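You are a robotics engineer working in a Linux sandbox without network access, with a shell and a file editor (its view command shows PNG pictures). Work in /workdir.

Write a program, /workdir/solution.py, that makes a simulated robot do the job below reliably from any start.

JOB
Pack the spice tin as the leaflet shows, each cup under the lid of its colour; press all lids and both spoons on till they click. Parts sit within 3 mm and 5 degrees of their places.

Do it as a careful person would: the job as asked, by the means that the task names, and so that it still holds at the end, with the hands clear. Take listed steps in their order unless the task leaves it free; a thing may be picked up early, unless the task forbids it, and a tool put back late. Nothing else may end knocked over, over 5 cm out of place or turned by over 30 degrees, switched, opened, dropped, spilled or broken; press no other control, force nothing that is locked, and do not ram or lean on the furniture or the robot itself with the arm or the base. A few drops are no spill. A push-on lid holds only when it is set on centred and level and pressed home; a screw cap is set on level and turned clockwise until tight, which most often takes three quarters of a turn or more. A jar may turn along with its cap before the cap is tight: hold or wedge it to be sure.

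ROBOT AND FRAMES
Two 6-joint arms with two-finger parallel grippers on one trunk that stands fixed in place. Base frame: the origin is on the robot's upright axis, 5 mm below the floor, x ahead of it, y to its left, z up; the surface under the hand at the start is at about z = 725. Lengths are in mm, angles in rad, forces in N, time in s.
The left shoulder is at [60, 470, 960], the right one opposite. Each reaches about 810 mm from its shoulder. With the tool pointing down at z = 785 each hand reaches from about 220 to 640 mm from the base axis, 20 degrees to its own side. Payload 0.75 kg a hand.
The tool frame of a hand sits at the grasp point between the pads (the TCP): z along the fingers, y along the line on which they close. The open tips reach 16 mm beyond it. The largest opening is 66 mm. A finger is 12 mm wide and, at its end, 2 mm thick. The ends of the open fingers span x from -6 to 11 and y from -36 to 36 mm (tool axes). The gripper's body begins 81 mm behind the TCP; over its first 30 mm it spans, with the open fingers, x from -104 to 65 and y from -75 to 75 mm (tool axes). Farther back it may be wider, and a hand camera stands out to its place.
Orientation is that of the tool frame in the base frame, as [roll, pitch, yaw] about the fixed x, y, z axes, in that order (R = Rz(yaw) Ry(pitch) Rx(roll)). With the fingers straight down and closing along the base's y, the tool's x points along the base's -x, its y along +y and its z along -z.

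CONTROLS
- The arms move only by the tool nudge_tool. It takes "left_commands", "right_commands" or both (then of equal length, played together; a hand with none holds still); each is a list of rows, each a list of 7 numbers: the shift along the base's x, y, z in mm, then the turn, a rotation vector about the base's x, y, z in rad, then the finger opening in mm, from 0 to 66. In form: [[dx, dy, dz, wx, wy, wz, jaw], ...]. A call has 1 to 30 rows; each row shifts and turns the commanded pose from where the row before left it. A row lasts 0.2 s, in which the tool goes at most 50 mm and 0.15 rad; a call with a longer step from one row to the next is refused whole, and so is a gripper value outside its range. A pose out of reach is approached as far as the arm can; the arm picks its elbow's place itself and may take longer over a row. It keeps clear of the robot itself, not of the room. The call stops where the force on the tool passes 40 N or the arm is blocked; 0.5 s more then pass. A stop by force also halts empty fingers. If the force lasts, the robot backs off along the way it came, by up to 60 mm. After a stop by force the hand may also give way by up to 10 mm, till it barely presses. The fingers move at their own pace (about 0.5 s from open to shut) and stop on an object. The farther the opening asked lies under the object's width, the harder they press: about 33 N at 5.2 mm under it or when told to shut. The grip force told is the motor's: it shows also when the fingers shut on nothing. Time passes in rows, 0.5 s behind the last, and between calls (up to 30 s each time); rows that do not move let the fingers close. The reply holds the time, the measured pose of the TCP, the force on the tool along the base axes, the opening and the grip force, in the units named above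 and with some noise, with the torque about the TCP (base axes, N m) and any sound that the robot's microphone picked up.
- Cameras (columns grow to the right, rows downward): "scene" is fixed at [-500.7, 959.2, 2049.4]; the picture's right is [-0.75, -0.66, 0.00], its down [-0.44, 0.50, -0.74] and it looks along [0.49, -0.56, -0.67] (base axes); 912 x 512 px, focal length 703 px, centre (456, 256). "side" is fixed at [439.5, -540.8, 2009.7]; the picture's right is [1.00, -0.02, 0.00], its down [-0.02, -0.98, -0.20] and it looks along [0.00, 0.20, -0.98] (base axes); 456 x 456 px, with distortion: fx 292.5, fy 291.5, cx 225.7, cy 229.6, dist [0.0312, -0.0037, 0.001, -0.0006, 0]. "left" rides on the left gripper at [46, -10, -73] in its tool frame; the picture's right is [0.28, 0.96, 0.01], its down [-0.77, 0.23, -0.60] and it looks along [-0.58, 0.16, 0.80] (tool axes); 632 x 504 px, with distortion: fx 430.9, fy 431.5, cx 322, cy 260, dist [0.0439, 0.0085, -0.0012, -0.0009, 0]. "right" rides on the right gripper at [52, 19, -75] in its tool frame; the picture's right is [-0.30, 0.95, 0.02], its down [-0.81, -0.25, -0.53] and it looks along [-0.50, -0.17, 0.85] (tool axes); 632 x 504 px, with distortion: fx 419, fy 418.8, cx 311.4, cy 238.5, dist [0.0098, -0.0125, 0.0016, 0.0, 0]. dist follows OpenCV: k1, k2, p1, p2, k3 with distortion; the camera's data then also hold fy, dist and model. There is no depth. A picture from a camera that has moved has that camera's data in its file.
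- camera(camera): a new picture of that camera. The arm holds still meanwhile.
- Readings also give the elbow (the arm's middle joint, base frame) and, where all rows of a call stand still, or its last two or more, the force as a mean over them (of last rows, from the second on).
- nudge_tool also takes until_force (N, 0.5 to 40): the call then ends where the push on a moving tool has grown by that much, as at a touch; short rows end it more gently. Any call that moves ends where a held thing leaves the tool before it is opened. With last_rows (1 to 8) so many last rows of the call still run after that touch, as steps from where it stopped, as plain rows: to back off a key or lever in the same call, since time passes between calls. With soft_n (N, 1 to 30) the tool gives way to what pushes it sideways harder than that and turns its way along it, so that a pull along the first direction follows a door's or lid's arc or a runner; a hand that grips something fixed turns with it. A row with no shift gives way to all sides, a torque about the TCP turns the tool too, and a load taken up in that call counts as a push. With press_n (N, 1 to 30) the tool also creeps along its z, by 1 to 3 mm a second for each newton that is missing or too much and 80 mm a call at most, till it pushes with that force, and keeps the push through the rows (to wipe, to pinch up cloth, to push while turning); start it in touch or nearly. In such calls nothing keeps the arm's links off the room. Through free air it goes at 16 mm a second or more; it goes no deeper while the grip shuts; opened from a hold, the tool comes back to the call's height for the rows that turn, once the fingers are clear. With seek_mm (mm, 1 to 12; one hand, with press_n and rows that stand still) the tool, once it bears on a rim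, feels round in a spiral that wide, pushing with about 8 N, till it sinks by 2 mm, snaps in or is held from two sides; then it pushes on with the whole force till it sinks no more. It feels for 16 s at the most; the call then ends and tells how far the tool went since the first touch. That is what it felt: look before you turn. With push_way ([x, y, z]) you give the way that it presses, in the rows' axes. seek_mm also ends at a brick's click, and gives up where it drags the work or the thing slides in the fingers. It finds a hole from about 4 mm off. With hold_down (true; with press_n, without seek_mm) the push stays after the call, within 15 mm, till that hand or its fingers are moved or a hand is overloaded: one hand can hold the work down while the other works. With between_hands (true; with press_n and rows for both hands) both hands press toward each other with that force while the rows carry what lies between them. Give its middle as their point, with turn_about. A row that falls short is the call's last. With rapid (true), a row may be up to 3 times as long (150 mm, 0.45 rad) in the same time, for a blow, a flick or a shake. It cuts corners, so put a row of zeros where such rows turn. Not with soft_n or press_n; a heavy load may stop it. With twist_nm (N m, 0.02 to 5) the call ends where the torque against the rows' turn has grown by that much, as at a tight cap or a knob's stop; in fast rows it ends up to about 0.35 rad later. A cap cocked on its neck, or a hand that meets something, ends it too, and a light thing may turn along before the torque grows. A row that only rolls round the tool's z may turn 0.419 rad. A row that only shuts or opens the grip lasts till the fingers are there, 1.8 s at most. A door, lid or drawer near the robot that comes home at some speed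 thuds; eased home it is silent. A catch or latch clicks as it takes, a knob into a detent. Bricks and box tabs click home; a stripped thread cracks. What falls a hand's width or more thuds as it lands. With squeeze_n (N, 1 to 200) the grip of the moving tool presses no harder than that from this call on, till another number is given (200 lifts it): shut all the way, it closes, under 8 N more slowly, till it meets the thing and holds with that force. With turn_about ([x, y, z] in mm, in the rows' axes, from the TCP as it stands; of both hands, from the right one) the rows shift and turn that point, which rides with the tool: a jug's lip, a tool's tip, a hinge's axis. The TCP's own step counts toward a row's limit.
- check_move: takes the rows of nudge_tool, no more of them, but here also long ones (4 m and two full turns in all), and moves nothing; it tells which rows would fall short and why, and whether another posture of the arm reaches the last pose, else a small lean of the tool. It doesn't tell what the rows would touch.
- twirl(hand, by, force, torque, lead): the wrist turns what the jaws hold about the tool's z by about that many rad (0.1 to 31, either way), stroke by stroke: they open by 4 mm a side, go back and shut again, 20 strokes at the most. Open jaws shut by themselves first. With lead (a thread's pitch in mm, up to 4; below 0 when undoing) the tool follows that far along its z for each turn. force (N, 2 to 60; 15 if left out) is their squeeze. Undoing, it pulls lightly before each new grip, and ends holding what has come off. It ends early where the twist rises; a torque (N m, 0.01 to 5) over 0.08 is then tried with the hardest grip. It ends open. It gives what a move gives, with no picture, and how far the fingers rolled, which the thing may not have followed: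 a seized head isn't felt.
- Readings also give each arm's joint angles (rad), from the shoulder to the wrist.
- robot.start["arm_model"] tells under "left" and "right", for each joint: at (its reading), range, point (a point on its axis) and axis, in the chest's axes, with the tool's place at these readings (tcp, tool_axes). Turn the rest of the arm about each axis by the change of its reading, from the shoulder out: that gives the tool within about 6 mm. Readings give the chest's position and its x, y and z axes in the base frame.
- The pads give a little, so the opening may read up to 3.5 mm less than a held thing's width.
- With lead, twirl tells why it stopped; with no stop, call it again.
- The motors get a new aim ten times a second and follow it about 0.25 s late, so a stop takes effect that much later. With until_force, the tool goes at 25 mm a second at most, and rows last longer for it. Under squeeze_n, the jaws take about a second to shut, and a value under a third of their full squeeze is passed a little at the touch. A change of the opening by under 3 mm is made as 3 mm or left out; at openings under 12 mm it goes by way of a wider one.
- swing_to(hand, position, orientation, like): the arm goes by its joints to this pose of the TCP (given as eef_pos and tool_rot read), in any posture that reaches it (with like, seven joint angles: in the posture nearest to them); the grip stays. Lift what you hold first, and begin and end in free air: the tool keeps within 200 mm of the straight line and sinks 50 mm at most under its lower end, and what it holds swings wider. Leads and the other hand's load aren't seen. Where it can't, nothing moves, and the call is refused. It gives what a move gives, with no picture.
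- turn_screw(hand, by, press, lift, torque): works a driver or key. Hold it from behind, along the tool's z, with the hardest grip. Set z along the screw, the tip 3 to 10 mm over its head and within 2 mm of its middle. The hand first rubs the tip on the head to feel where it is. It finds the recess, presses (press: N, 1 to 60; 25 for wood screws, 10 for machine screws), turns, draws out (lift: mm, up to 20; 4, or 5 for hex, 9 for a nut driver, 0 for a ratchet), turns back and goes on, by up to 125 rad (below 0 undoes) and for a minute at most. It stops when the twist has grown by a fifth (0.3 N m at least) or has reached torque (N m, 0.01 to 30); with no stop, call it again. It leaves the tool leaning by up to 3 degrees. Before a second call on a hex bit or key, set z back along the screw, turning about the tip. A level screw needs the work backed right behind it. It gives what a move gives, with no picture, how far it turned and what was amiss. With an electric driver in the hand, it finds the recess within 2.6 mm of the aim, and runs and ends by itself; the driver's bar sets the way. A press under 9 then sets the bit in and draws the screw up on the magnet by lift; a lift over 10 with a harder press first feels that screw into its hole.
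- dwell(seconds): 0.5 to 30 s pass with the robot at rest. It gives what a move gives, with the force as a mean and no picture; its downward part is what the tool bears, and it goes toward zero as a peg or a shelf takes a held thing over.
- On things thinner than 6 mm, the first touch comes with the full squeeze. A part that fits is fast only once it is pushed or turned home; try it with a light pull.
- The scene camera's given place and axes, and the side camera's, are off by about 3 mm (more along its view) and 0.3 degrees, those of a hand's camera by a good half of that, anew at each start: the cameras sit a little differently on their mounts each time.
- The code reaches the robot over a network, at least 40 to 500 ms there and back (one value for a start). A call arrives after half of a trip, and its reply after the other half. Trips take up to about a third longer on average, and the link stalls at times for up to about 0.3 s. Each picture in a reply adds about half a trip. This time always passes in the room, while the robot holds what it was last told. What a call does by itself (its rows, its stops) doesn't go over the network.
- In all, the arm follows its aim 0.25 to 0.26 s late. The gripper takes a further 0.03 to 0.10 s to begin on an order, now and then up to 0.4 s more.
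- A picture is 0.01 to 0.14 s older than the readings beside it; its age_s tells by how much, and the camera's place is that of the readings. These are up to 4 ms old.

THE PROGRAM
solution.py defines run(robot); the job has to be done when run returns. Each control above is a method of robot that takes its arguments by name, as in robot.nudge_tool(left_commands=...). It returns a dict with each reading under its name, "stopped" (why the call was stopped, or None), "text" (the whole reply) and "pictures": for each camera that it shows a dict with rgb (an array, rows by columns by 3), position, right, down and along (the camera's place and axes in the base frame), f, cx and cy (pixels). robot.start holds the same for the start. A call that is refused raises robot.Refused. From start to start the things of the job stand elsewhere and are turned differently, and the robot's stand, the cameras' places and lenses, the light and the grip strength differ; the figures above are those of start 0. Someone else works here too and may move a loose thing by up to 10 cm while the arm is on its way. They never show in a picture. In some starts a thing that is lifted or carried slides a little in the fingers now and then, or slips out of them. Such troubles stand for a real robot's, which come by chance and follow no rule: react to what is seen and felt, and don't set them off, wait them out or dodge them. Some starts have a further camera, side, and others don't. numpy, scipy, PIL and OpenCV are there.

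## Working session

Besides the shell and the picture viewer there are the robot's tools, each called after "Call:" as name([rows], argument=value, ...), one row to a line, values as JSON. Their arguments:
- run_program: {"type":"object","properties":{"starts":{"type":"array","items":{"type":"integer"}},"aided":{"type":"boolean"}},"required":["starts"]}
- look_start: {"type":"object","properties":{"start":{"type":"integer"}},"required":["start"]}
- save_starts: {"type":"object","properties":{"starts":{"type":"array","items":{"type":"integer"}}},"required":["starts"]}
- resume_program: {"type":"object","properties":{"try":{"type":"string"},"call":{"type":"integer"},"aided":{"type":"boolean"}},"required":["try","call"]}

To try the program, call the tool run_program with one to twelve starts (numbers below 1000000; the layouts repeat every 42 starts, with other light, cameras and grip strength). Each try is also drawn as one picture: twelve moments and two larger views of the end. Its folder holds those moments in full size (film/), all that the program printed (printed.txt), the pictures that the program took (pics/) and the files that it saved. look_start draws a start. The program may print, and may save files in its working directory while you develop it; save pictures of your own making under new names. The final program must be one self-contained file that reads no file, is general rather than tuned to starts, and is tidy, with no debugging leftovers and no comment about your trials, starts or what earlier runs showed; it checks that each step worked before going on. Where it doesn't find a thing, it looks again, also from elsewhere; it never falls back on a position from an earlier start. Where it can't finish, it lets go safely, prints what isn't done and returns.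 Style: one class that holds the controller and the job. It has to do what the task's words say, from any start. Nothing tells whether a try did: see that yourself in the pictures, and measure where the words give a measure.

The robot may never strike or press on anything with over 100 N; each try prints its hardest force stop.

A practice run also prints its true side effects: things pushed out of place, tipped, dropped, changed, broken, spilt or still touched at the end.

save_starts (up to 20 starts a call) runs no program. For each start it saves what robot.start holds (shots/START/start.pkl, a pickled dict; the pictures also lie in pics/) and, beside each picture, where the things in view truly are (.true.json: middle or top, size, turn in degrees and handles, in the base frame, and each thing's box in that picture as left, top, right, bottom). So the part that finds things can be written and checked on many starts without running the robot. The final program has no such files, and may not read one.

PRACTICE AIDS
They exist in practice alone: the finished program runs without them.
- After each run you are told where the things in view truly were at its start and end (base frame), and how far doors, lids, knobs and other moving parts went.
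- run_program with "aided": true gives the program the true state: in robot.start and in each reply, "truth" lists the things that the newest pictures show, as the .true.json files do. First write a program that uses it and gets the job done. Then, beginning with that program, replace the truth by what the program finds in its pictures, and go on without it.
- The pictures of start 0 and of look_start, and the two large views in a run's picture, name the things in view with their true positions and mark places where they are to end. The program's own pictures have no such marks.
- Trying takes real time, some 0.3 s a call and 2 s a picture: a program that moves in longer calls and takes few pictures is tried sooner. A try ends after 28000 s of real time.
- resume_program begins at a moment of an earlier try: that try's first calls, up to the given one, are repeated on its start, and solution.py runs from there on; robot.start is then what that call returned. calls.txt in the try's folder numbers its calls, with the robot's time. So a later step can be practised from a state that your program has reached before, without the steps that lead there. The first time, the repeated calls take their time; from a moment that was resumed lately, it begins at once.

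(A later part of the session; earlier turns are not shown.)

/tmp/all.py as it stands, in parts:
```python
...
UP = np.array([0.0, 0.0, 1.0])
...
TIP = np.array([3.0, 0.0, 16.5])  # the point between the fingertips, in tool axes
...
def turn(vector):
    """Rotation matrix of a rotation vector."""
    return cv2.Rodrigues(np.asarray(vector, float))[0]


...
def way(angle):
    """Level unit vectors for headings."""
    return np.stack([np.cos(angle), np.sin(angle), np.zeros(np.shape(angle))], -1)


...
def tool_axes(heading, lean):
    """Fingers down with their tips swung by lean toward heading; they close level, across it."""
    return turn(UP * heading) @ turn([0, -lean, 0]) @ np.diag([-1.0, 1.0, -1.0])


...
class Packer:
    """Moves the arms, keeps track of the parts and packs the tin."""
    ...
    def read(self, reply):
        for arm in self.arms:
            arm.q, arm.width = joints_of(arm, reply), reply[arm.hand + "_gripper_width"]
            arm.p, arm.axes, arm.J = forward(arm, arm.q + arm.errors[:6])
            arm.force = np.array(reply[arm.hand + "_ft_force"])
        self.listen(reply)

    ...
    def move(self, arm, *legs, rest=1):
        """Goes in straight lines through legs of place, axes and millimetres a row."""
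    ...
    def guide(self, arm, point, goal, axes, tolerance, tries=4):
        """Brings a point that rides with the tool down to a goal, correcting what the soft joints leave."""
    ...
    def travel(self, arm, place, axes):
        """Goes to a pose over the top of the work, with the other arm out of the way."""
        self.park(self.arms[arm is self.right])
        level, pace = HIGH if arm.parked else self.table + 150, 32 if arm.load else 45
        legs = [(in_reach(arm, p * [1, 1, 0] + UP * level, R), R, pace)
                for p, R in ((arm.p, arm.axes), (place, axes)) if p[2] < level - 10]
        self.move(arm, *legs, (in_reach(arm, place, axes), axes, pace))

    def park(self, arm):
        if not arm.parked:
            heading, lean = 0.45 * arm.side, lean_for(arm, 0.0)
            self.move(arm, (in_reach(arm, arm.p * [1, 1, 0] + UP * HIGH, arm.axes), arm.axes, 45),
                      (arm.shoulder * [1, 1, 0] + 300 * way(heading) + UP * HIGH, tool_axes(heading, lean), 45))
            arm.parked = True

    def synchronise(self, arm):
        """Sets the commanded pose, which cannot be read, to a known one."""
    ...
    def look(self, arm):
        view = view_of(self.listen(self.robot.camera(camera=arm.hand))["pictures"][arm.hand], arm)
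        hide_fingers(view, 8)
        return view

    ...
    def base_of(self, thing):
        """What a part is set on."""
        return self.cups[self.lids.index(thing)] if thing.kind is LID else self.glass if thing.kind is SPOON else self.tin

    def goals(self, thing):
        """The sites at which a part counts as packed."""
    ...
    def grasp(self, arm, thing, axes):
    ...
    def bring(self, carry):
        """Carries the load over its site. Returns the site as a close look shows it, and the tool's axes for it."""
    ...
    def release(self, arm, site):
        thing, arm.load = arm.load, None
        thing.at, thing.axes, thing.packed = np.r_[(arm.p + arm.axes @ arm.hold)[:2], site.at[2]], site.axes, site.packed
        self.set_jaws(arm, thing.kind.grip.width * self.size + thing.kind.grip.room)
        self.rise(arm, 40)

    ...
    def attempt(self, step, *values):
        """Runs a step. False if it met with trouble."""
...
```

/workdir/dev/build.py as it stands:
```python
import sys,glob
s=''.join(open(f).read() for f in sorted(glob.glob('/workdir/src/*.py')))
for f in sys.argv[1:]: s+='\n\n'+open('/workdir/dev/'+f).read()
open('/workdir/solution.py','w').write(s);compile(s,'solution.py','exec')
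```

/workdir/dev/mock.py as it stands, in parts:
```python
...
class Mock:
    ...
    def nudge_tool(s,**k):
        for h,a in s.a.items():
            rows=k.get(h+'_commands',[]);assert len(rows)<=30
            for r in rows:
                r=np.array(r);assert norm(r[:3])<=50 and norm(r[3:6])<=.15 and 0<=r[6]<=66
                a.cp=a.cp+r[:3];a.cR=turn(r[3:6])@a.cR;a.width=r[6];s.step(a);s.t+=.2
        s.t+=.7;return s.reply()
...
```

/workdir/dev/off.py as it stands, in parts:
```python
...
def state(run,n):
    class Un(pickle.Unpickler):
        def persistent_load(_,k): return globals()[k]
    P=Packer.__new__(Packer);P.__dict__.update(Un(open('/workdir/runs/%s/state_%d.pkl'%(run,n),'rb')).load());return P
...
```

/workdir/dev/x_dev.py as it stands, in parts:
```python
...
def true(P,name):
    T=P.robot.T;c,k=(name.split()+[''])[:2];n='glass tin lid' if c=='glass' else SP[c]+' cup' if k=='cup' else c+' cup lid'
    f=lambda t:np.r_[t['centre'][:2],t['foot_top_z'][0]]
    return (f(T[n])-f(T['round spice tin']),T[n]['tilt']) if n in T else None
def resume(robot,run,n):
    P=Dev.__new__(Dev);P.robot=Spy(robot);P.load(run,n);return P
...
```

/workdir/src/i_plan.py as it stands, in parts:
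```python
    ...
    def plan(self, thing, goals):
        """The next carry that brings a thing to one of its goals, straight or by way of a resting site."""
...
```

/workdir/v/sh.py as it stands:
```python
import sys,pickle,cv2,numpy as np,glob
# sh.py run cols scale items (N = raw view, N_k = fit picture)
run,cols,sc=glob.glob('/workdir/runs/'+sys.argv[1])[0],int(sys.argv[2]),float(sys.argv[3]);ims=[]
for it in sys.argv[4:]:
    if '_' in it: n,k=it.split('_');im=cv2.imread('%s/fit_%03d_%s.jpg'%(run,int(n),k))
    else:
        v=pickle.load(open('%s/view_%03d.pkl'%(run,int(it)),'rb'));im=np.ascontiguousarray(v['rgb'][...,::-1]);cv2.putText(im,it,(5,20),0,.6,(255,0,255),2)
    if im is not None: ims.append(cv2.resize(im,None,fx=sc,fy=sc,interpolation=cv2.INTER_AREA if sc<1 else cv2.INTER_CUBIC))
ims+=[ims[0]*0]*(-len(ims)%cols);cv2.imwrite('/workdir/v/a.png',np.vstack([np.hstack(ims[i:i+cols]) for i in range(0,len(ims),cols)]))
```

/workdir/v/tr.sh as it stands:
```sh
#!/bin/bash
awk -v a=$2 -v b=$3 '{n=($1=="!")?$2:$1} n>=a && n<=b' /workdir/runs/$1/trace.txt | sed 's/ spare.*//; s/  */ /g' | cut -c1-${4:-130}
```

View /workdir/start0/pics/000_scene.png

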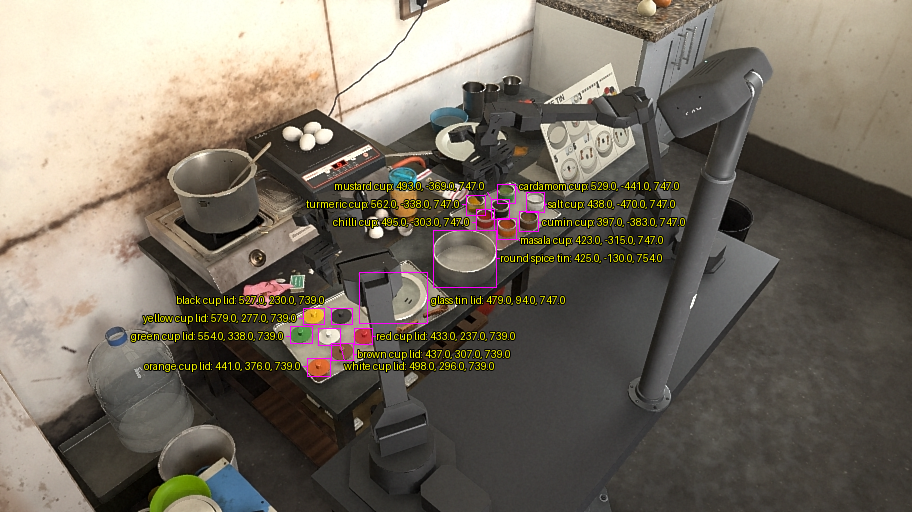

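```bash
cd /workdir && tail -22 runs/032_start36/printed.txt; bash v/tr.sh 032_start36 828 905 120
```

```text
  TROUBLE 483 put the black lid did not click
421-507 black lid r0/0 ok 2.9
507-525 red lid l6/42 -- 2.9
525-558 red lid r0/0 ok 3.1
558-578 green lid l6/42 -- 3.1
578-612 green lid r0/0 ok 3.1
612-632 orange lid l6/42 -- 3.1
632-672 orange lid r0/0 ok 3.0
672-691 brown lid l6/42 -- 3.0
  TROUBLE 728 put the brown lid did not click
  TROUBLE 750 put the brown lid did not click
691-776 brown lid r0/0 ok 4.1
776-799 tidy 1.8 1.6
799-828 glass lid r1/36 ok (array([ 0.,  0., 48.]), 0)
  TROUBLE 861 put the second spoon did not click
  TROUBLE 886 put the second spoon did not click
  TROUBLE 905 put the second spoon did not click
828-922 second spoon r1/6 -- 
  TROUBLE 950 put the second spoon did not click
922-971 second spoon r1/0 ok 
971-999 first spoon r5/42 ok 
END 1004 1563.6
828 1305.3 r goal [ 437.9 -236.7 844. ] miss [-1.1 -0.1 -0.7] [ 5.4 0.1 -1.8] F [-1.9 -0.2 -9.6] w 38.1
 828 TRANSFER second spoon
829 1307.8 r goal [352.1 -38.1 835.6] miss [ 0.4 -3.6 -3. ] [-12. 6.7 3.5] F [-11.2 -16.8 1.3] w 66.0
832 1311.8 r goal [363.1 -6.3 762. ] miss [-2. -3.5 -2. ] [-12. 2. 2.7] F [-6.9 -9.4 6. ] w 19.5
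833 1313.2 r goal [363.1 -6.3 754. ] miss [-0.2 1.1 -0.2] [2.8 3.3 2.2] F [-13.5 -18.7 4.6] w 19.5
 833 GUIDE [-0.3 1.2 -0.2] tol 1.5 calls 1
834 1314.8 r goal [363.2 -6.3 742.5] miss [0.9 2.5 1.2] [ 7.7 -5.7 -4.5] F [2. 3.2 5.9] w 19.5
835 1316.0 r goal [363.1 -6.5 742.5] miss [2.2 1.4 0.1] [ 1.6 -1.4 1.5] F [13.1 20.5 -7.1] w 19.5
836 1317.2 r goal [363.1 -6.3 742. ] miss [-0.9 -1.3 -0.6] [-3.7 3.6 -1.5] F [7.6 9.4 1. ] w 19.5
837 1318.3 r goal [363.2 -6.2 741. ] miss [-1.6 -2.2 -1.1] [-4.6 3.3 -0. ] F [-10.5 -15.9 4.9] w 19.5
 837 GUIDE [-1.6 -2.3 -2.5] tol 1.0 calls 4
839 1321.7 r goal [361.7 -8.5 794.9] miss [-0. 0.5 -2.1] [-2.5 -1.7 1.1] F [-2.2 -4.4 -8.1] w 6.8
 840 HOLD second spoon w 6.8 [ 0.4 -0.6 -0.2] [-14.5 4.5 -1.4]
841 1326.0 r goal [ 408.2 -246.2 846.1] miss [2.3 0. 0.9] [ 1.7 -6.9 -3.2] F [2.9 2.6 5.5] w 6.8
 842 HOLD second spoon w 6.8 [ 0.1 0.1 -0.1] [-4.9 2.9 3. ]
 842 SEE [ 439.1 -234.6 718.7] head -153.8 ['glass lid'] [1.2 2.5 1.8 1.7 0.4 1. 0.6]
843 1328.1 r goal [ 389.2 -244.1 837.9] miss [-0.6 -0.1 -1. ] [-4.8 5. 1.9] F [15.8 8.1 -4.8] w 6.8
844 1329.9 r goal [ 387.9 -244.7 817.6] miss [0. 1. 1.9] [ 5.5 -1.7 -0.7] F [3.7 1.2 6.4] w 6.8
845 1331.0 r goal [ 387.9 -244.8 817.6] miss [0.1 0.6 0. ] [0.3 0.3 3.3] F [2.9 2.6 6. ] w 6.8
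 845 GUIDE [0.1 0.6 0. ] tol 2.0 calls 2
846 1332.6 r goal [ 386.5 -245.5 808.6] miss [-0.6 -0.3 0. ] [ 0.4 0.6 -1.3] F [3.8 2.1 6.6] w 6.8
847 1333.6 r goal [ 386.5 -245.5 808.2] miss [-1.3 -0.5 -1.5] [-2.5 4.4 0.3] F [-12.9 -7.8 2.6] w 6.8
848 1334.6 r goal [ 386.6 -245.4 806.6] miss [-1.4 -0.6 -0. ] [0. 0. 0.] F [-12.4 -8.1 2.6] w 6.8
849 1335.6 r goal [ 386.6 -245.4 806.6] miss [-0.4 -0.1 -1.4] [-0.9 1.3 0. ] F [-12.5 -7.4 1.9] w 6.8
 849 GUIDE [-0.5 -0.1 -3.4] tol 0.6 calls 4
850 1336.9 r goal [ 386.6 -245.4 800.1] miss [0.5 0.2 2. ] [-1. 0.1 0.4] F [-11.1 -5. 5.5] w 6.8
 850 GUIDE [0.5 0.2 2. ] tol 3 calls 1
 850 PRESS0 [0.5 0.2 3. ] F [-12. 2.2 5.5]
 851 PRESS [1. 0.5 2.9] F [-3.1 1.4 10.7] 6.8 None
 852 PRESS [1. 0.5 2.9] F [-6.9 0.9 10.8] 6.8 None
 853 PRESS [1.1 0.3 2.9] F [ 3.5 -0.7 16.5] 6.8 None
 854 PRESS [1.2 0.3 2.9] F [ 4.5 0.3 17.5] 6.8 None
 855 PRESS [1.3 0.3 2.7] F [ 3.3 0.3 20.4] 6.8 None
 856 PRESS [1.3 0.3 2.7] F [ 7.2 0. 22. ] 6.8 None
 857 PRESS [1.5 0.3 2.7] F [11.4 -1.5 25.5] 6.8 None
 858 PRESS [1.3 0.2 2.8] F [11.1 -2.3 25.4] 6.8 None
 859 PRESS [1.4 0.2 2.9] F [10. -1.6 27.2] 6.8 None
 860 PRESS [ 1.3 -0. 2.8] F [19.9 -3.8 30.1] 6.8 None
 861 PRESS [1.1 0.6 3. ] F [-5.5 0.1 11.5] 6.8 None
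 861 TROUBLE put the second spoon did not click
862 1350.2 r goal [ 387.5 -244.9 857.1] miss [-0.5 -1.6 -1.9] [-7.1 4.8 3.2] F [-0.7 0.9 -9.3] w 6.8
 863 HOLD second spoon w 6.8 [-0. 0. 0.] [ 1.8 -1.1 5.6]
864 1351.9 r goal [ 407.5 -246. 845. ] miss [-0.6 0.7 -0.6] [2.1 1.9 0.9] F [-6.8 -4.3 4.7] w 6.8
 865 HOLD second spoon w 6.8 [ 0. 0.1 -0. ] [-6. 0.9 -0.3]
 865 SEE [ 439.5 -234.5 718.3] head -153.8 ['glass lid'] [1.2 2.5 1.8 1.7 0.4 1. 0.6]
866 1354.1 r goal [ 389.6 -243.9 837.1] miss [4.2 0.4 1. ] [ 0.1 -1.3 2.3] F [14.5 7.8 -4. ] w 6.8
867 1355.9 r goal [ 388.2 -244.6 817.2] miss [-1.3 -0.1 1.7] [ 1.6 -5.6 -0.8] F [4.6 1.8 6.3] w 6.8
868 1356.9 r goal [ 388.1 -244.6 817.2] miss [-2.5 -0.8 -2.8] [-6.2 9.8 0.2] F [-11.1 -7.2 3.4] w 6.8
869 1357.9 r goal [ 388.3 -244.5 815.2] miss [-1.2 0.2 0.1] [ 2.6 -3.7 -0.3] F [-13.1 -7.6 1.9] w 6.8
 869 GUIDE [-1.1 0.2 -1.9] tol 2.0 calls 3
870 1359.3 r goal [ 386.8 -245.2 808.2] miss [2.5 1.5 1.4] [ 2.3 -6.7 0.5] F [-3. -0.2 2.8] w 6.8
871 1360.5 r goal [ 386.7 -245.3 808.2] miss [ 0.9 -0.5 -0.7] [0.3 4.6 1.2] F [13.4 8.3 -5.1] w 6.8
872 1361.5 r goal [ 386.8 -245.3 806.9] miss [ 0.5 -0.7 0.2] [ 0. -0.1 -0. ] F [14.9 7.2 -6.1] w 6.8
873 1362.5 r goal [ 386.8 -245.3 806.7] miss [-0.8 1. 0.4] [-0. -0.9 -8.7] F [7.1 3.6 1.1] w 6.8
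874 1363.6 r goal [ 386.9 -245.2 806.6] miss [-0.3 0.5 0.3] [ 1.1 -2.6 0.1] F [-2.6 0.1 3.7] w 6.8
 874 GUIDE [-0.3 0.5 -1.3] tol 0.6 calls 5
875 1365.0 r goal [ 386.8 -245.2 799.6] miss [0.8 0.8 3.2] [ 2.4 -4.3 0.2] F [ 1.4 3.8 12.4] w 6.8
 875 GUIDE [0.9 0.8 3.2] tol 3 calls 1
 875 PRESS0 [0.9 0.8 4.2] F [ 3.3 2.3 12.4]
 876 PRESS [0.5 0.8 3.5] F [ 2.8 1.5 11.9] 6.8 None
 877 PRESS [0.5 0.6 3.3] F [ 1.9 2. 16.5] 6.8 None
 878 PRESS [0.7 0.5 3.4] F [ 3. 1.1 17.5] 6.8 None
 879 PRESS [0.6 0.6 3.2] F [12. 0.2 21.8] 6.8 None
 880 PRESS [0.7 0.5 3.2] F [ 2.9 1.2 20.3] 6.8 None
 881 PRESS [0.7 0.4 3.2] F [13.8 -1. 23.9] 6.8 None
 882 PRESS [0.8 0.1 3.4] F [17.8 -1.5 27.1] 6.8 None
 883 PRESS [0.9 0. 3.2] F [17.9 -1.6 29.9] 6.8 None
 884 PRESS [0.9 0. 3.2] F [11.2 -0.3 29.2] 6.8 None
 885 PRESS [ 0.8 -0. 3.3] F [20. -1.1 33. ] 6.8 None
 886 PRESS [0.6 0.5 3.4] F [ 0.4 1.6 14.2] 6.8 None
 886 TROUBLE put the second spoon did not click
887 1378.3 r goal [ 387.3 -245. 857.2] miss [-1.4 -1.9 -4.6] [-6.2 11. 6.1] F [-2.2 -1.7 -8.8] w 6.8
 888 HOLD second spoon w 6.8 [ 0. -0. -0.3] [ 3.1 15.5 2. ]
889 1380.0 r goal [ 407.6 -245.9 844.8] miss [-0.8 1. -0.4] [ 0.2 1.4 -1.6] F [-3.2 -2.2 4.7] w 6.8
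 890 HOLD second spoon w 6.8 [0. 0. 0.1] [-2.2 1.2 -0.5]
 890 SEE [ 439. -234.5 718.4] head -153.8 ['glass lid'] [1.2 2.5 1.8 1.7 0.4 1. 0.6]
891 1382.2 r goal [ 389.2 -244.2 836.9] miss [3. 0.5 0.5] [-6.7 -4.1 0.7] F [14.9 8.3 -3.7] w 6.8
892 1384.0 r goal [ 387.8 -244.8 817.2] miss [0.6 0.2 2.8] [ 9. -0.8 -1.9] F [3.6 2.6 6. ] w 6.8
893 1385.0 r goal [ 387.8 -244.9 817.3] miss [-0.3 -0.3 -1.1] [-0.5 -0.2 1.4] F [3.9 2. 6.5] w 6.8
 893 GUIDE [-0.3 -0.3 -1. ] tol 2.0 calls 2
894 1386.5 r goal [ 386.4 -245.6 808.3] miss [-0.2 0.3 0.4] [1.3 0.1 0.8] F [4. 1.6 6.1] w 6.8
 894 GUIDE [-0.2 0.4 0.4] tol 0.6 calls 1
895 1387.9 r goal [ 386.4 -245.7 799.8] miss [0.2 0.4 2.4] [ 1.2 -1.1 1.4] F [-1. 0. 12.3] w 6.8
 895 GUIDE [0.2 0.4 2.4] tol 3 calls 1
 895 PRESS0 [0.2 0.4 3.4] F [-0.8 0.6 12.3]
 896 PRESS [0.3 0.3 3.3] F [-2.3 0.6 16.4] 6.8 None
 897 PRESS [0.6 0.3 3.2] F [ 7. 0.8 20.8] 6.8 None
 898 PRESS [0.5 0.3 3.1] F [ 0.8 0.9 21.7] 6.8 None
 899 PRESS [0.5 0.3 3.1] F [ 8.5 -0.5 22.4] 6.8 None
 900 PRESS [0.6 0.2 3. ] F [ 6.8 0. 23.1] 6.8 None
 901 PRESS [0.7 0.1 3.1] F [13.4 -1.3 26.4] 6.8 None
 902 PRESS [ 0.6 -0. 3.1] F [ 8.5 -1.7 26.8] 6.8 None
 903 PRESS [ 0.7 -0.2 2.8] F [17. -1.6 29.9] 6.8 None
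 904 PRESS [ 0.7 -0.2 2.8] F [ 4.8 -1.3 30.8] 6.8 None
 905 PRESS [0.5 0.2 3. ] F [-0.5 0.7 17. ] 6.8 None
 905 TROUBLE put the second spoon did not click
```

```bash
cd /workdir && ls runs/032_start36/fit_84* runs/032_start36/fit_9[3-9]* | xargs -n1 basename | tr '\n' ' '; bash v/tr.sh 032_start36 930 999 120 | grep -v ' r goal'; python v/sh.py 032_start36 2 1 842_1 842_2 865 890_2
```

```text
fit_840_1.jpg fit_842_1.jpg fit_842_2.jpg fit_932_1.jpg fit_934_1.jpg fit_934_2.jpg fit_952_1.jpg fit_954_1.jpg fit_954_2.jpg fit_974_1.jpg fit_982_1.jpg fit_984_1.jpg fit_984_2.jpg  932 HOLD second spoon w 6.8 [-1.1 -0.8 0.1] [-13.4 -2.9 9.4]
 934 HOLD second spoon w 6.8 [-0. 0. 0.] [-4.7 2. -0.6]
 934 SEE [ 439.6 -236.1 718.4] head -153.8 ['glass lid'] [1.2 2.5 1.8 1.7 0.4 1. 0.6]
 937 GUIDE [ 0.4 -0.1 0.1] tol 2.0 calls 2
 938 GUIDE [-0.3 0.1 -0. ] tol 0.6 calls 1
 939 GUIDE [0.2 0.5 2.9] tol 3 calls 1
 939 PRESS0 [0.2 0.5 3.9] F [ 3.1 -1.6 10.1]
 940 PRESS [0. 0.6 3.1] F [ 8.2 1. 14. ] 6.8 None
 941 PRESS [-1. -0.4 0.3] F [ 6.9 -0.5 9.6] 6.8 None
 942 PRESS [-0.9 -0.6 0. ] F [-5.7 -0.2 10.1] 6.8 None
 943 PRESS [-0.9 -0.7 0. ] F [-9.9 -0.2 12.5] 6.8 None
 944 PRESS [-0.9 -0.8 0. ] F [-8.9 -1.1 15.6] 6.8 None
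 945 PRESS [-0.8 -0.7 -0. ] F [-14.8 -0.1 19.9] 6.8 None
 946 PRESS [-0.9 -0.8 0. ] F [-14.4 0.7 23.9] 6.8 None
 947 PRESS [-0.7 -0.8 -0.2] F [-17.6 0.1 26.4] 6.8 None
 948 PRESS [-0.6 -0.7 -0.2] F [-19.5 -0.4 29.8] 6.8 None
 949 PRESS [-0.6 -0.7 -0.2] F [-12.8 -0.3 32.9] 6.8 None
 950 PRESS [-0.7 -0.5 -0.2] F [-2.5 0.7 14.9] 6.8 None
 950 TROUBLE put the second spoon did not click
 952 HOLD second spoon w 6.8 [-0.3 0.1 -1.1] [ -7. -37.6 -2.5]
 954 HOLD second spoon w 6.8 [-0. 0. 0.1] [-6.5 -3.8 -2.3]
 954 SEE [ 438.6 -236.3 718.3] head -153.8 ['glass lid'] [1.2 2.5 1.8 1.7 0.4 1. 0.6]
 957 GUIDE [-0.7 0.7 0.4] tol 2.0 calls 2
 961 GUIDE [ 0.2 0.2 -2. ] tol 0.6 calls 4
 962 GUIDE [0.8 0.2 2.9] tol 3 calls 1
 962 PRESS0 [0.8 0.2 3.9] F [-4.9 1. 12.8]
 963 PRESS [0.9 0.3 3.6] F [-8.9 1.6 14.8] 6.8 None
 964 PRESS [0.9 0.2 3.6] F [ 2.8 0.1 17.5] 6.8 None
 965 PRESS [0.8 0.4 3.2] F [ 2.7 1. 19.1] 6.8 None
 966 PRESS [0.6 0.5 2.7] F [ 2.8 0.2 19.2] 6.8 None
 967 PRESS [-0.2 -0.6 -1. ] F [ 2.4 0.8 16.5] 6.8 None
 ! 968 {'heard': 'snap'}
 968 PRESS [-0.1 -0.7 -1.4] F [ 2.7 -1.2 16.9] 6.8 snap
 969 PRESS [-0. -0.5 -1.5] F [-0.6 1. 13.5] 6.8 None
 971 TRANSFER first spoon
 978 GUIDE [ 0.3 -1.4 -3.4] tol 1.5 calls 3
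 979 GUIDE [ 0.6 -0.5 0.3] tol 1.0 calls 1
 982 HOLD first spoon w 6.8 [-0.1 -0.5 -0.6] [-23.7 11.2 3.1]
 984 HOLD first spoon w 6.8 [ 0. 0.1 -0.1] [ 2.3 -0.8 1.8]
 984 SEE [ 438.4 -235.4 718.6] head -153.8 ['glass lid'] [1.2 2.5 1.8 1.7 0.4 1. 0.6]
 986 GUIDE [-0. -0.1 -0.3] tol 2.0 calls 1
 989 GUIDE [-0.2 -0.4 -2.8] tol 0.6 calls 3
 990 GUIDE [-0.3 1.4 3.1] tol 3 calls 1
 990 PRESS0 [-0.3 1.4 4.1] F [ 0.9 -0.2 4.5]
 991 PRESS [-0.5 1. 3.3] F [ 6.3 -1.2 6.1] 6.8 None
 992 PRESS [-0.9 0.6 2. ] F [1.2 0.3 7.4] 6.8 None
 993 PRESS [-0.9 0.5 1.8] F [-7.3 2.4 9.1] 6.8 None
 994 PRESS [-0.9 0.5 1.4] F [ 0.1 1. 12.2] 6.8 None
 995 PRESS [-1. 0.7 0.5] F [-7.4 3.3 13.6] 6.8 None
 ! 996 {'heard': 'snap'}
 996 PRESS [-0.6 0.5 -0.2] F [-9.7 4.2 15.3] 6.8 snap
 997 PRESS [-0.8 0.6 -0.2] F [-12.3 3.7 3.2] 6.8 None
```

View /workdir/v/a.png

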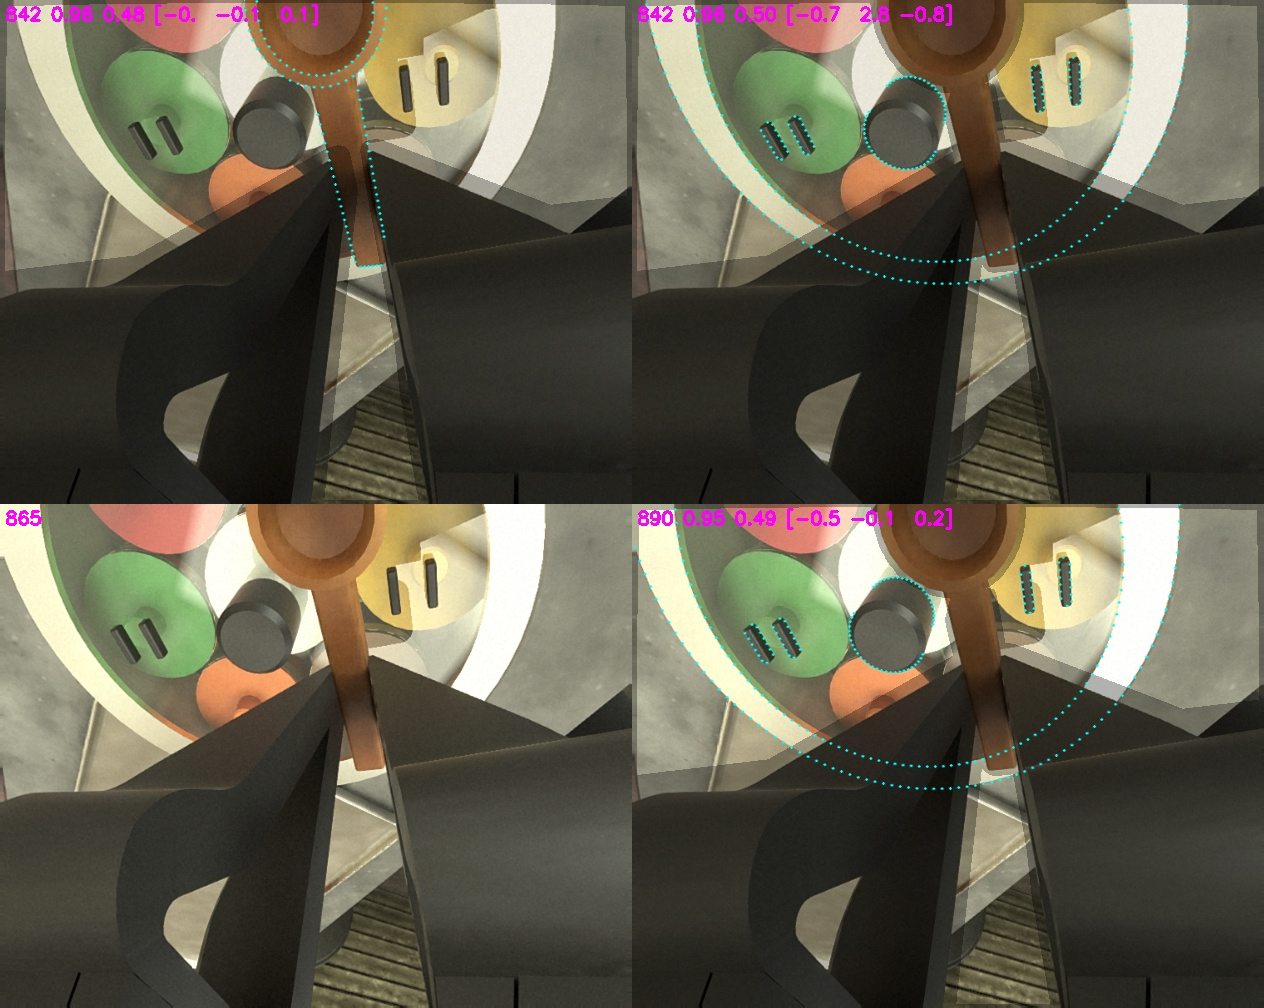

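```bash
cd /workdir && grep -l -E "seek_mm|press_n" runs/*/calls.txt dev/*.py dev/src_v0/* 2>/dev/null; grep -h -E "seek_mm|press_n" runs/*/calls.txt | cut -c1-200 | head; head -c 600 runs/033_start19/calls.txt; echo; tail -22 runs/032_start11/printed.txt | cut -c1-200; bash v/tr.sh 032_start11 533 550 130
python -c "
exec(open('/workdir/dev/off.py').read())
for n in (922,971,999):
    P=state('032_start36',n);a=P.right;print(n,a.hold,a.hold_axes.T@(TIP-a.hold),P.size)
"
```

```text
1 2.8 s nudge_tool
2 3.6 s swing_to
3 6.0 s nudge_tool
4 6.8 s swing_to
5 9.8 s nudge_tool
6 9.8 s camera
7 13.7 s nudge_tool
8 13.7 s camera
9 16.8 s nudge_tool
10 16.9 s camera
11 21.1 s nudge_tool
12 21.2 s camera
13 24.3 s nudge_tool
14 24.3 s camera
15 26.8 s nudge_tool
16 26.8 s camera
17 29.1 s nudge_tool
18 29.1 s camera
19 32.0 s nudge_tool
20 35.0 s nudge_tool
21 35.0 s camera
22 37.9 s nudge_tool
23 38.0 s camera
24 41.0 s nudge_tool
25 41.1 s camera
26 45.6 s nudge_tool
27 45.6 s camera
28 48.7 s nudge_tool
29 48.8 s camera
30 51.2 s nudge_tool
31 51.3 s camera
32 53.5 s nudge_tool
550-557 first spoon r591/48 -- 
  TROUBLE 557 _transfer the left arm was stopped: stopped in row 4 (left hand): the force on the tool passed its l
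  ! 564 {'stopped': 'stopped in row 4 (left hand): the force on the tool passed its limit at 44 N (the readings are from after the stop); the commanded pose is now the measured one'}
557-564 first spoon r599/48 -- 
  TROUBLE 564 _transfer the left arm was stopped: stopped in row 4 (left hand): the force on the tool passed its l
  ! 571 {'stopped': 'stopped in row 4 (left hand): the force on the tool passed its limit at 57 N (the readings are from after the stop); the commanded pose is now the measured one'}
564-571 first spoon r598/48 -- 
  TROUBLE 571 _transfer the left arm was stopped: stopped in row 4 (left hand): the force on the tool passed its l
  ! 578 {'stopped': 'stopped in row 4 (left hand): the force on the tool passed its limit at 54 N (the readings are from after the stop); the commanded pose is now the measured one'}
571-578 first spoon r604/48 -- 
  TROUBLE 578 _transfer the left arm was stopped: stopped in row 4 (left hand): the force on the tool passed its l
  ! 585 {'stopped': 'stopped in row 4 (left hand): the force on the tool passed its limit at 52 N (the readings are from after the stop); the commanded pose is now the measured one'}
578-585 first spoon r602/48 -- 
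  TROUBLE 585 _transfer the left arm was stopped: stopped in row 4 (left hand): the force on the tool passed its l
  ! 592 {'stopped': 'stopped in row 4 (left hand): the force on the tool passed its limit at 54 N (the readings are from after the stop); the commanded pose is now the measured one'}
585-592 first spoon r601/48 -- 
  TROUBLE 592 _transfer the left arm was stopped: stopped in row 4 (left hand): the force on the tool passed its l
  ! 599 {'stopped': 'stopped in row 4 (left hand): the force on the tool passed its limit at 40 N (the readings are from after the stop); the commanded pose is now the measured one'}
592-599 first spoon r605/48 -- 
  TROUBLE 599 _transfer the left arm was stopped: stopped in row 4 (left hand): the force on the tool passed its l
Stopped because the left arm was stopped: stopped in row 4 (left hand): the force on the tool passed its limit at 40 N (the readings are from after the stop); the commanded pose is now the measured on
END 600 1202.2
 533 PRESS [-0.1 -0.2 -1. ] F [-3.1 0.3 5.7] 24.1 None
535 1074.3 l goal [299.1 -59.8 851.8] miss [-0.4 -0.3 -0.7] [3.4 4. 2.6] F [-1. 2.2 -8.7] w 39.1
 535 TRANSFER first spoon
536 1079.8 l goal [257.1 192.5 829. ] miss [ 1.6 -0.3 1. ] [-4.6 -4. 0.5] F [ 2.6 -3.8 6.1] w 66.1
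539 1084.6 l goal [235.4 217.3 767.7] miss [ 1.5 -1.1 0.8] [-3.6 -5. 2.9] F [ 2.3 -2.8 6.4] w 0.0
540 1086.6 l goal [235.3 217.4 759.8] miss [ 0.7 -0.3 0.4] [ 0.1 -1. 2. ] F [ 3.4 -3. 5.8] w 0.0
 540 GUIDE [ 0.7 -0.3 0.3] tol 1.5 calls 1
541 1088.5 l goal [235.3 217.4 750.6] miss [0.4 0.2 4.7] [-3.8 -0.8 -1.5] F [ 4.8 -0.5 18. ] w 0.0
542 1090.0 l goal [235.3 217.5 750.6] miss [ 0.7 -0.2 4.5] [-2.2 -0.9 1.4] F [-2.1 9.2 30.9] w 0.0
 ! 543 {'stopped': 'stopped in row 3 (left hand): the force on the tool passed its limit at 52 N (the readings are from after the 
543 1091.4 l goal [235.4 217.3 750.6] miss [ 1.8 -1.7 5.4] [-14.2 -8.8 2.3] F [ 3.8 -3.5 2.2] w 0.2
 543 TROUBLE _transfer the left arm was stopped: stopped in row 3 (left hand): the force on the tool passed its limit at 52 N (the
 543 TRANSFER first spoon
544 1094.7 l goal [257.6 192.4 827.8] miss [ 2.3 -1.9 3.6] [ -9. -11. 0.1] F [ 2.2 -2.6 6.2] w 66.1
547 1099.3 l goal [233.4 216.2 766.7] miss [ 1.1 -0.7 0.9] [-2.4 -2.3 0.1] F [ 4.1 -2.2 6. ] w 0.0
548 1101.0 l goal [233.3 216.2 758.7] miss [-0. 0.1 -0.4] [-0.2 -0.3 0.7] F [ 4.4 -3.8 6.3] w 0.0
 548 GUIDE [-0. 0.1 -0.4] tol 1.5 calls 1
549 1102.8 l goal [233.3 216.3 749.6] miss [-0.7 0.7 6. ] [ 2.9 3.5 -1.7] F [-6.1 12.1 24. ] w 0.0
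 ! 550 {'stopped': 'stopped in row 4 (left hand): the force on the tool passed its limit at 42 N (the readings are from after the 
550 1104.4 l goal [233.4 216.2 749.5] miss [-0.4 0.2 6.3] [-3.1 -2. -0.6] F [ 1.2 -0.4 1.1] w 0.0
 550 TROUBLE _transfer the left arm was stopped: stopped in row 4 (left hand): the force on the tool passed its limit at 42 N (the
 550 TRANSFER first spoon
922 [15.12 -0.45 16.68] [-12.06  -0.51   1.19] 1.00588319352658
971 [-10.78  -0.58  19.73] [-13.63   0.64   3.79] 1.00588319352658
999 [18.79 -0.41 13.45] [-15.62  -0.42   3.8 ] 1.00588319352658
```

```bash
cd /workdir && grep -E "^[0-9]+-" runs/032_start11/printed.txt | head -20; cat > dev/x_t.py <<'E'
def run(robot):
    P=resume(robot,'032_start11',N0)
    for t,off in zip(P.lids,[(2.5,0),(0,2.5),(-2.5,0),(0,-2.5),(0,0),(2,2),(-1,1)]):
        if t.packed: continue
        c=P.plan(t,P.goals(t));a=c.arm
        if not P.attempt(P.grasp,a,t,c.take):
            c=P.plan(t,P.goals(t));a=c.arm;P.grasp(a,t,c.take)
        site,axes=P.bring(c);cup=P.base_of(t);c0=true(P,cup.name)[0]
        P.guide(a,a.hold,site.at+UP*7+np.r_[off,0],axes,0.8,5)
        e=lambda:a.p+a.axes@a.hold-site.at
        print(t.name,'before',e(),a.force);t0=P.robot.last['clock']
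        r=P.robot.nudge_tool(**{a.hand+'_commands':[[0,0,0,0,0,0,a.jaw]]*3},press_n=22,seek_mm=5,push_way=[0,0,-1]);P.read(r)
        print('  after',e(),a.force,round(r['clock']-t0,1),r.get('heard'))
        a.aim=a.q;P.release(a,site);P.synchronise(a);P.look(a);print('  cup moved',true(P,cup.name)[0]-c0,true(P,t.name)[0]-true(P,cup.name)[0],true(P,t.name)[1])
E
```

```text
66-93 white cup r0/0 ok 
93-123 yellow cup r0/12 ok 0.9
123-148 black cup r0/24 ok 1.1
148-171 red cup r0/0 ok 1.3
171-193 green cup r0/0 ok 1.3
193-221 orange cup r0/0 ok 1.4
221-243 brown cup r0/0 ok 1.3
243-247 tidy 1.3 0.9
247-277 white lid l1/18 ok 1.4
277-308 yellow lid l0/0 ok 4.1
308-339 black lid l1/18 ok 3.5
339-367 red lid l3/42 ok 3.5
367-377 green lid l2/42 -- 3.5
377-384 green lid l2/42 -- 3.5
384-418 green lid l2/42 ok 3.5
418-453 orange lid l1/18 ok 3.4
453-481 brown lid l0/0 ok 3.5
481-505 tidy 1.5 1.6
505-535 glass lid l0/18 ok (array([ 0.,  0., 49.]), 0)
535-543 first spoon r542/60 -- 
```

```bash
cd /workdir && sed -i 's/N0/247/' dev/x_t.py && python dev/build.py x_dev.py x_log.py x_t.py
```

```text
(no output)
```

Call:
resume_program(try="032_start11", call=247, aided=true)

```text
start 11: the program crashed; ended at 609 s after 19 calls; force stops 0; side effects: masala salt lid is still touched; picture: runs/034_start11/film.png
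truly, at the start (base frame, mm): round spice tin middle [294.0, -59.0, 755.0], turned 109.0 degrees; salt cup middle [499.0, -338.0, 747.0], turned 110.0 degrees; turmeric cup middle [341.0, -355.0, 747.0], turned -119.0 degrees; mustard cup middle [392.0, -217.0, 747.0], turned -127.0 degrees; chilli cup middle [339.0, -277.0, 747.0], turned -56.0 degrees; cardamom cup middle [426.0, -285.0, 747.0], turned 114.0 degrees; masala cup middle [477.0, -240.0, 747.0], turned 60.0 degrees; cumin cup middle [437.0, -370.0, 747.0], turned -138.0 degrees; white cup lid middle [292.0, 386.0, 739.0], turned 35.0 degrees; yellow cup lid middle [364.0, 394.0, 739.0], turned 96.0 degrees; black cup lid middle [333.0, 335.0, 739.0], turned -75.0 degrees; red cup lid middle [211.0, 378.0, 739.0], turned -145.0 degrees; green cup lid middle [242.0, 442.0, 739.0], turned -129.0 degrees; orange cup lid middle [315.0, 454.0, 739.0], turned 119.0 degrees; brown cup lid middle [272.0, 312.0, 739.0], turned 148.0 degrees; glass tin lid middle [340.0, 163.0, 747.0], turned -146.0 degrees
truly, at the end (base frame, mm): round spice tin middle [294.0, -59.0, 755.0], turned 109.0 degrees; salt cup middle [290.0, -59.0, 747.0], turned 159.0 degrees; turmeric cup middle [243.0, -30.0, 747.0], turned 1.0 degrees; mustard cup middle [243.0, -87.0, 747.0], turned -111.0 degrees; chilli cup middle [292.0, -118.0, 747.0], turned 9.0 degrees; cardamom cup middle [346.0, -87.0, 747.0], turned 51.0 degrees; masala cup middle [344.0, -30.0, 747.0], turned 60.0 degrees; cumin cup middle [294.0, -1.0, 747.0], turned -62.0 degrees; white cup lid middle [289.0, -62.0, 779.0], turned 78.0 degrees; yellow cup lid middle [364.0, 394.0, 739.0], turned 96.0 degrees; black cup lid middle [333.0, 335.0, 739.0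], turned -75.0 degrees; red cup lid middle [211.0, 377.0, 739.0], turned -145.0 degrees; green cup lid middle [242.0, 442.0, 739.0], turned -129.0 degrees; orange cup lid middle [315.0, 454.0, 739.0], turned 119.0 degrees; brown cup lid middle [272.0, 312.0, 739.0], turned 148.0 degrees; glass tin lid middle [340.0, 163.0, 747.0], turned -146.0 degrees
white lid before [2.6 0.2 5.8] [ 10.8 -26.4  -5.3]
  ! 264 {'the left tool went since the first touch': [-6.5, -3.4, -3.4]}
  after [  2.1 -11.2   0.2] [ 14.7 -20.1  10.7] 19.3 None
Traceback (most recent call last):
  File "solution.py", line 1483, in run
    a.aim=a.q;P.release(a,site);P.synchronise(a);P.look(a);print('  cup moved',true(P,cup.name)[0]-c0,true(P,t.name)[0]-true(P,cup.name)[0],true(P,t.name)[1])
              ~~~~~~~~~^^^^^^^^
  File "solution.py", line 1218, in release
    self.rise(arm, 40)
    ~~~~~~~~~^^^^^^^^^
  File "solution.py", line 708, in rise
    self.move(arm, (arm.p + UP * 12, arm.axes, 4),
    ~~~~~~~~~^^^^^^^^^^^^^^^^^^^^^^^^^^^^^^^^^^^^^
  File "solution.py", line 1384, in move
    try: Packer.move(s,arm,*legs,**k)
         ~~~~~~~~~~~^^^^^^^^^^^^^^^^^
  File "solution.py", line 688, in move
    raise Trouble(f"the {arm.hand} arm fell short")
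<run_path>.Trouble: the left arm fell short
```

```bash
cd /workdir && cat dev/x_fric.py dev/a_fric.py; ls runs/0{09,10,11,12,13,21}_*/*.pkl | head -20
```

```text
import pickle
def run(robot):
    P=Packer(robot);P.read(robot.start);log=[];rng=np.random.default_rng(1)
    def mv(a,*legs,**k):
        ok=P.move(a,*legs,**k)
        if not ok or norm(a.p-legs[-1][0])>25 or norm(turn_of(a.axes@legs[-1][1].T))>.2: raise Trouble(str((ok,a.hand,a.p,legs[-1][0],a.q)))
    try:
      for a,s in zip(P.arms,(1,-1)):
        mv(a,(a.p*[1,1,0]+[-40,0,1080],a.axes,45),(a.shoulder+300*way(s*.45)+UP*120,tool_axes(s*.45,0),45));P.synchronise(a)
      for a,s in zip(P.arms,(1,-1)):
        for r,lean in ((250,0),(350,0),(450,0),(520,0),(560,0),(580,0),(620,.3),(640,.3),(660,.6),(700,.6),(515,.6),(400,.6),(300,.6)):
            h=s*rng.uniform(.75,.95);p=a.shoulder*[1,1,0]+r*way(h)+UP*865;R=tool_axes(h+(rng.uniform(-1,1) if lean==0 else 0),lean)
            def note(tag,t): log.append((a.hand,r,lean,tag,a.p-t,turn_of(a.axes@R.T),a.aim-a.q,a.sense.copy(),a.q,a.J,a.force))
            mv(a,(p+UP*30,R,45),(p,R,10),rest=2);note('arr',p)
            for i in range(2): mv(a,(p-UP*3*(i+1),R,5));note('c%d'%i,p-UP*3*(i+1))
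            mv(a,(p-UP*36,R,6));note('down',p-UP*36)
            for i in range(2): mv(a,(p-UP*(33-3*i),R,5));note('u%d'%i,p-UP*(33-3*i))
            mv(a,(p,R,6));note('up',p)
        mv(a,(a.p*[1,1,0]+UP*1000,a.axes,45),(a.shoulder+300*way(s*.45)+UP*120,tool_axes(s*.45,0),45))
    except Trouble as e: print('ABORT',e)
    pickle.dump(log,open('log.pkl','wb'));print(len(log),np.max([norm(e[4]) for e in log]))
exec(open('/workdir/dev/off.py').read())
runs=sorted(glob.glob('/workdir/runs/*/log.pkl'))[-int(sys.argv[1]):];ims=[];A=[]
for f in runs:
    L=pickle.load(open(f,'rb'));A+=L
    for j in range(6):
        ser=[]
        for h in HANDS:
            for sg in (1,-1):
                E=[e for e in L if e[0]==h and e[7][j]*sg>.99 and e[3] in ('arr','down','up')]
                ser.append(([e[1] for e in E],[e[6][j]*1e3 for e in E]))
        ims.append(panel(ser,f.split('/')[-2]+' j%d'%j,line=False))
for tag in dict.fromkeys(e[3] for e in A):
    E=[e for e in A if e[3]==tag];D=np.array([[e[4]@way(hd),e[4]@way(hd+np.pi/2),e[4][2],norm(e[5][:2])*1e3] for e in E for hd in [e[8][0]*(1 if e[0]=='right' else -1)]])
    print(tag,'mean',D.mean(0),'sd',D.std(0),'max',abs(D).max(0))
    ims.append(panel([([e[1] for e in E],D[:,i]) for i in range(3)],tag+' rad(b) tan(r) z(g)',line=False))
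grid(ims,6)
runs/009_start0/log.pkl
runs/010_start0/log.pkl
runs/011_start0/log.pkl
runs/012_start0/log.pkl
runs/012_start12/log.pkl
runs/012_start9/log.pkl
runs/013_start0/log.pklls: cannot access 'runs/021_*/*.pkl': No such file or directory
```

```bash
cd /workdir && cat > dev/x_str.py <<'E'
import pickle
def run(robot):
    P=Packer(robot);log=[];rng=np.random.default_rng(int(robot.start['left_eef_pos'][0]*10));P.table=720.
    for a in P.arms: P.park(a);P.synchronise(a)
    for a in P.arms:
        for r,lean in ((420,0),(530,0.1),(630,.42)):
            h=a.side*rng.uniform(.8,.95);p0=a.shoulder*[1,1,0]+r*way(h)+UP*850;R=tool_axes(h,lean)
            P.travel(a,p0+UP*20,R)
            for var in ('old',(6,0,3),(6,2,3),(6,2,6),(10,2,3),(10,2,5),(10,3,10),(16,3,8)):
                p=p0+np.r_[rng.uniform(-12,12,2),0];P.move(a,(p+UP*20,R,15),(p+UP*10,R,6));E=[]
                for i in range(6):
                    t=p-UP*6*(i==5)
                    if var=='old': P.guide(a,np.zeros(3),t,R,0,1)
                    else:
                        b,w,pace=var;s=way(h+np.pi/2)*w
                        P.move(a,(t+UP*(b+6*(i==5))+s,R,12),(t+UP*b,R,6.5),(t,R,pace+.01))
                    E.append(np.r_[turn(-UP*h)@(a.p-t),a.aim-a.q,a.sense])
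                log.append((a.hand,r,var,np.array(E)))
        P.park(a)
    pickle.dump(log,open('log.pkl','wb'))
E
python dev/build.py x_str.py
```

```text
(no output)
```

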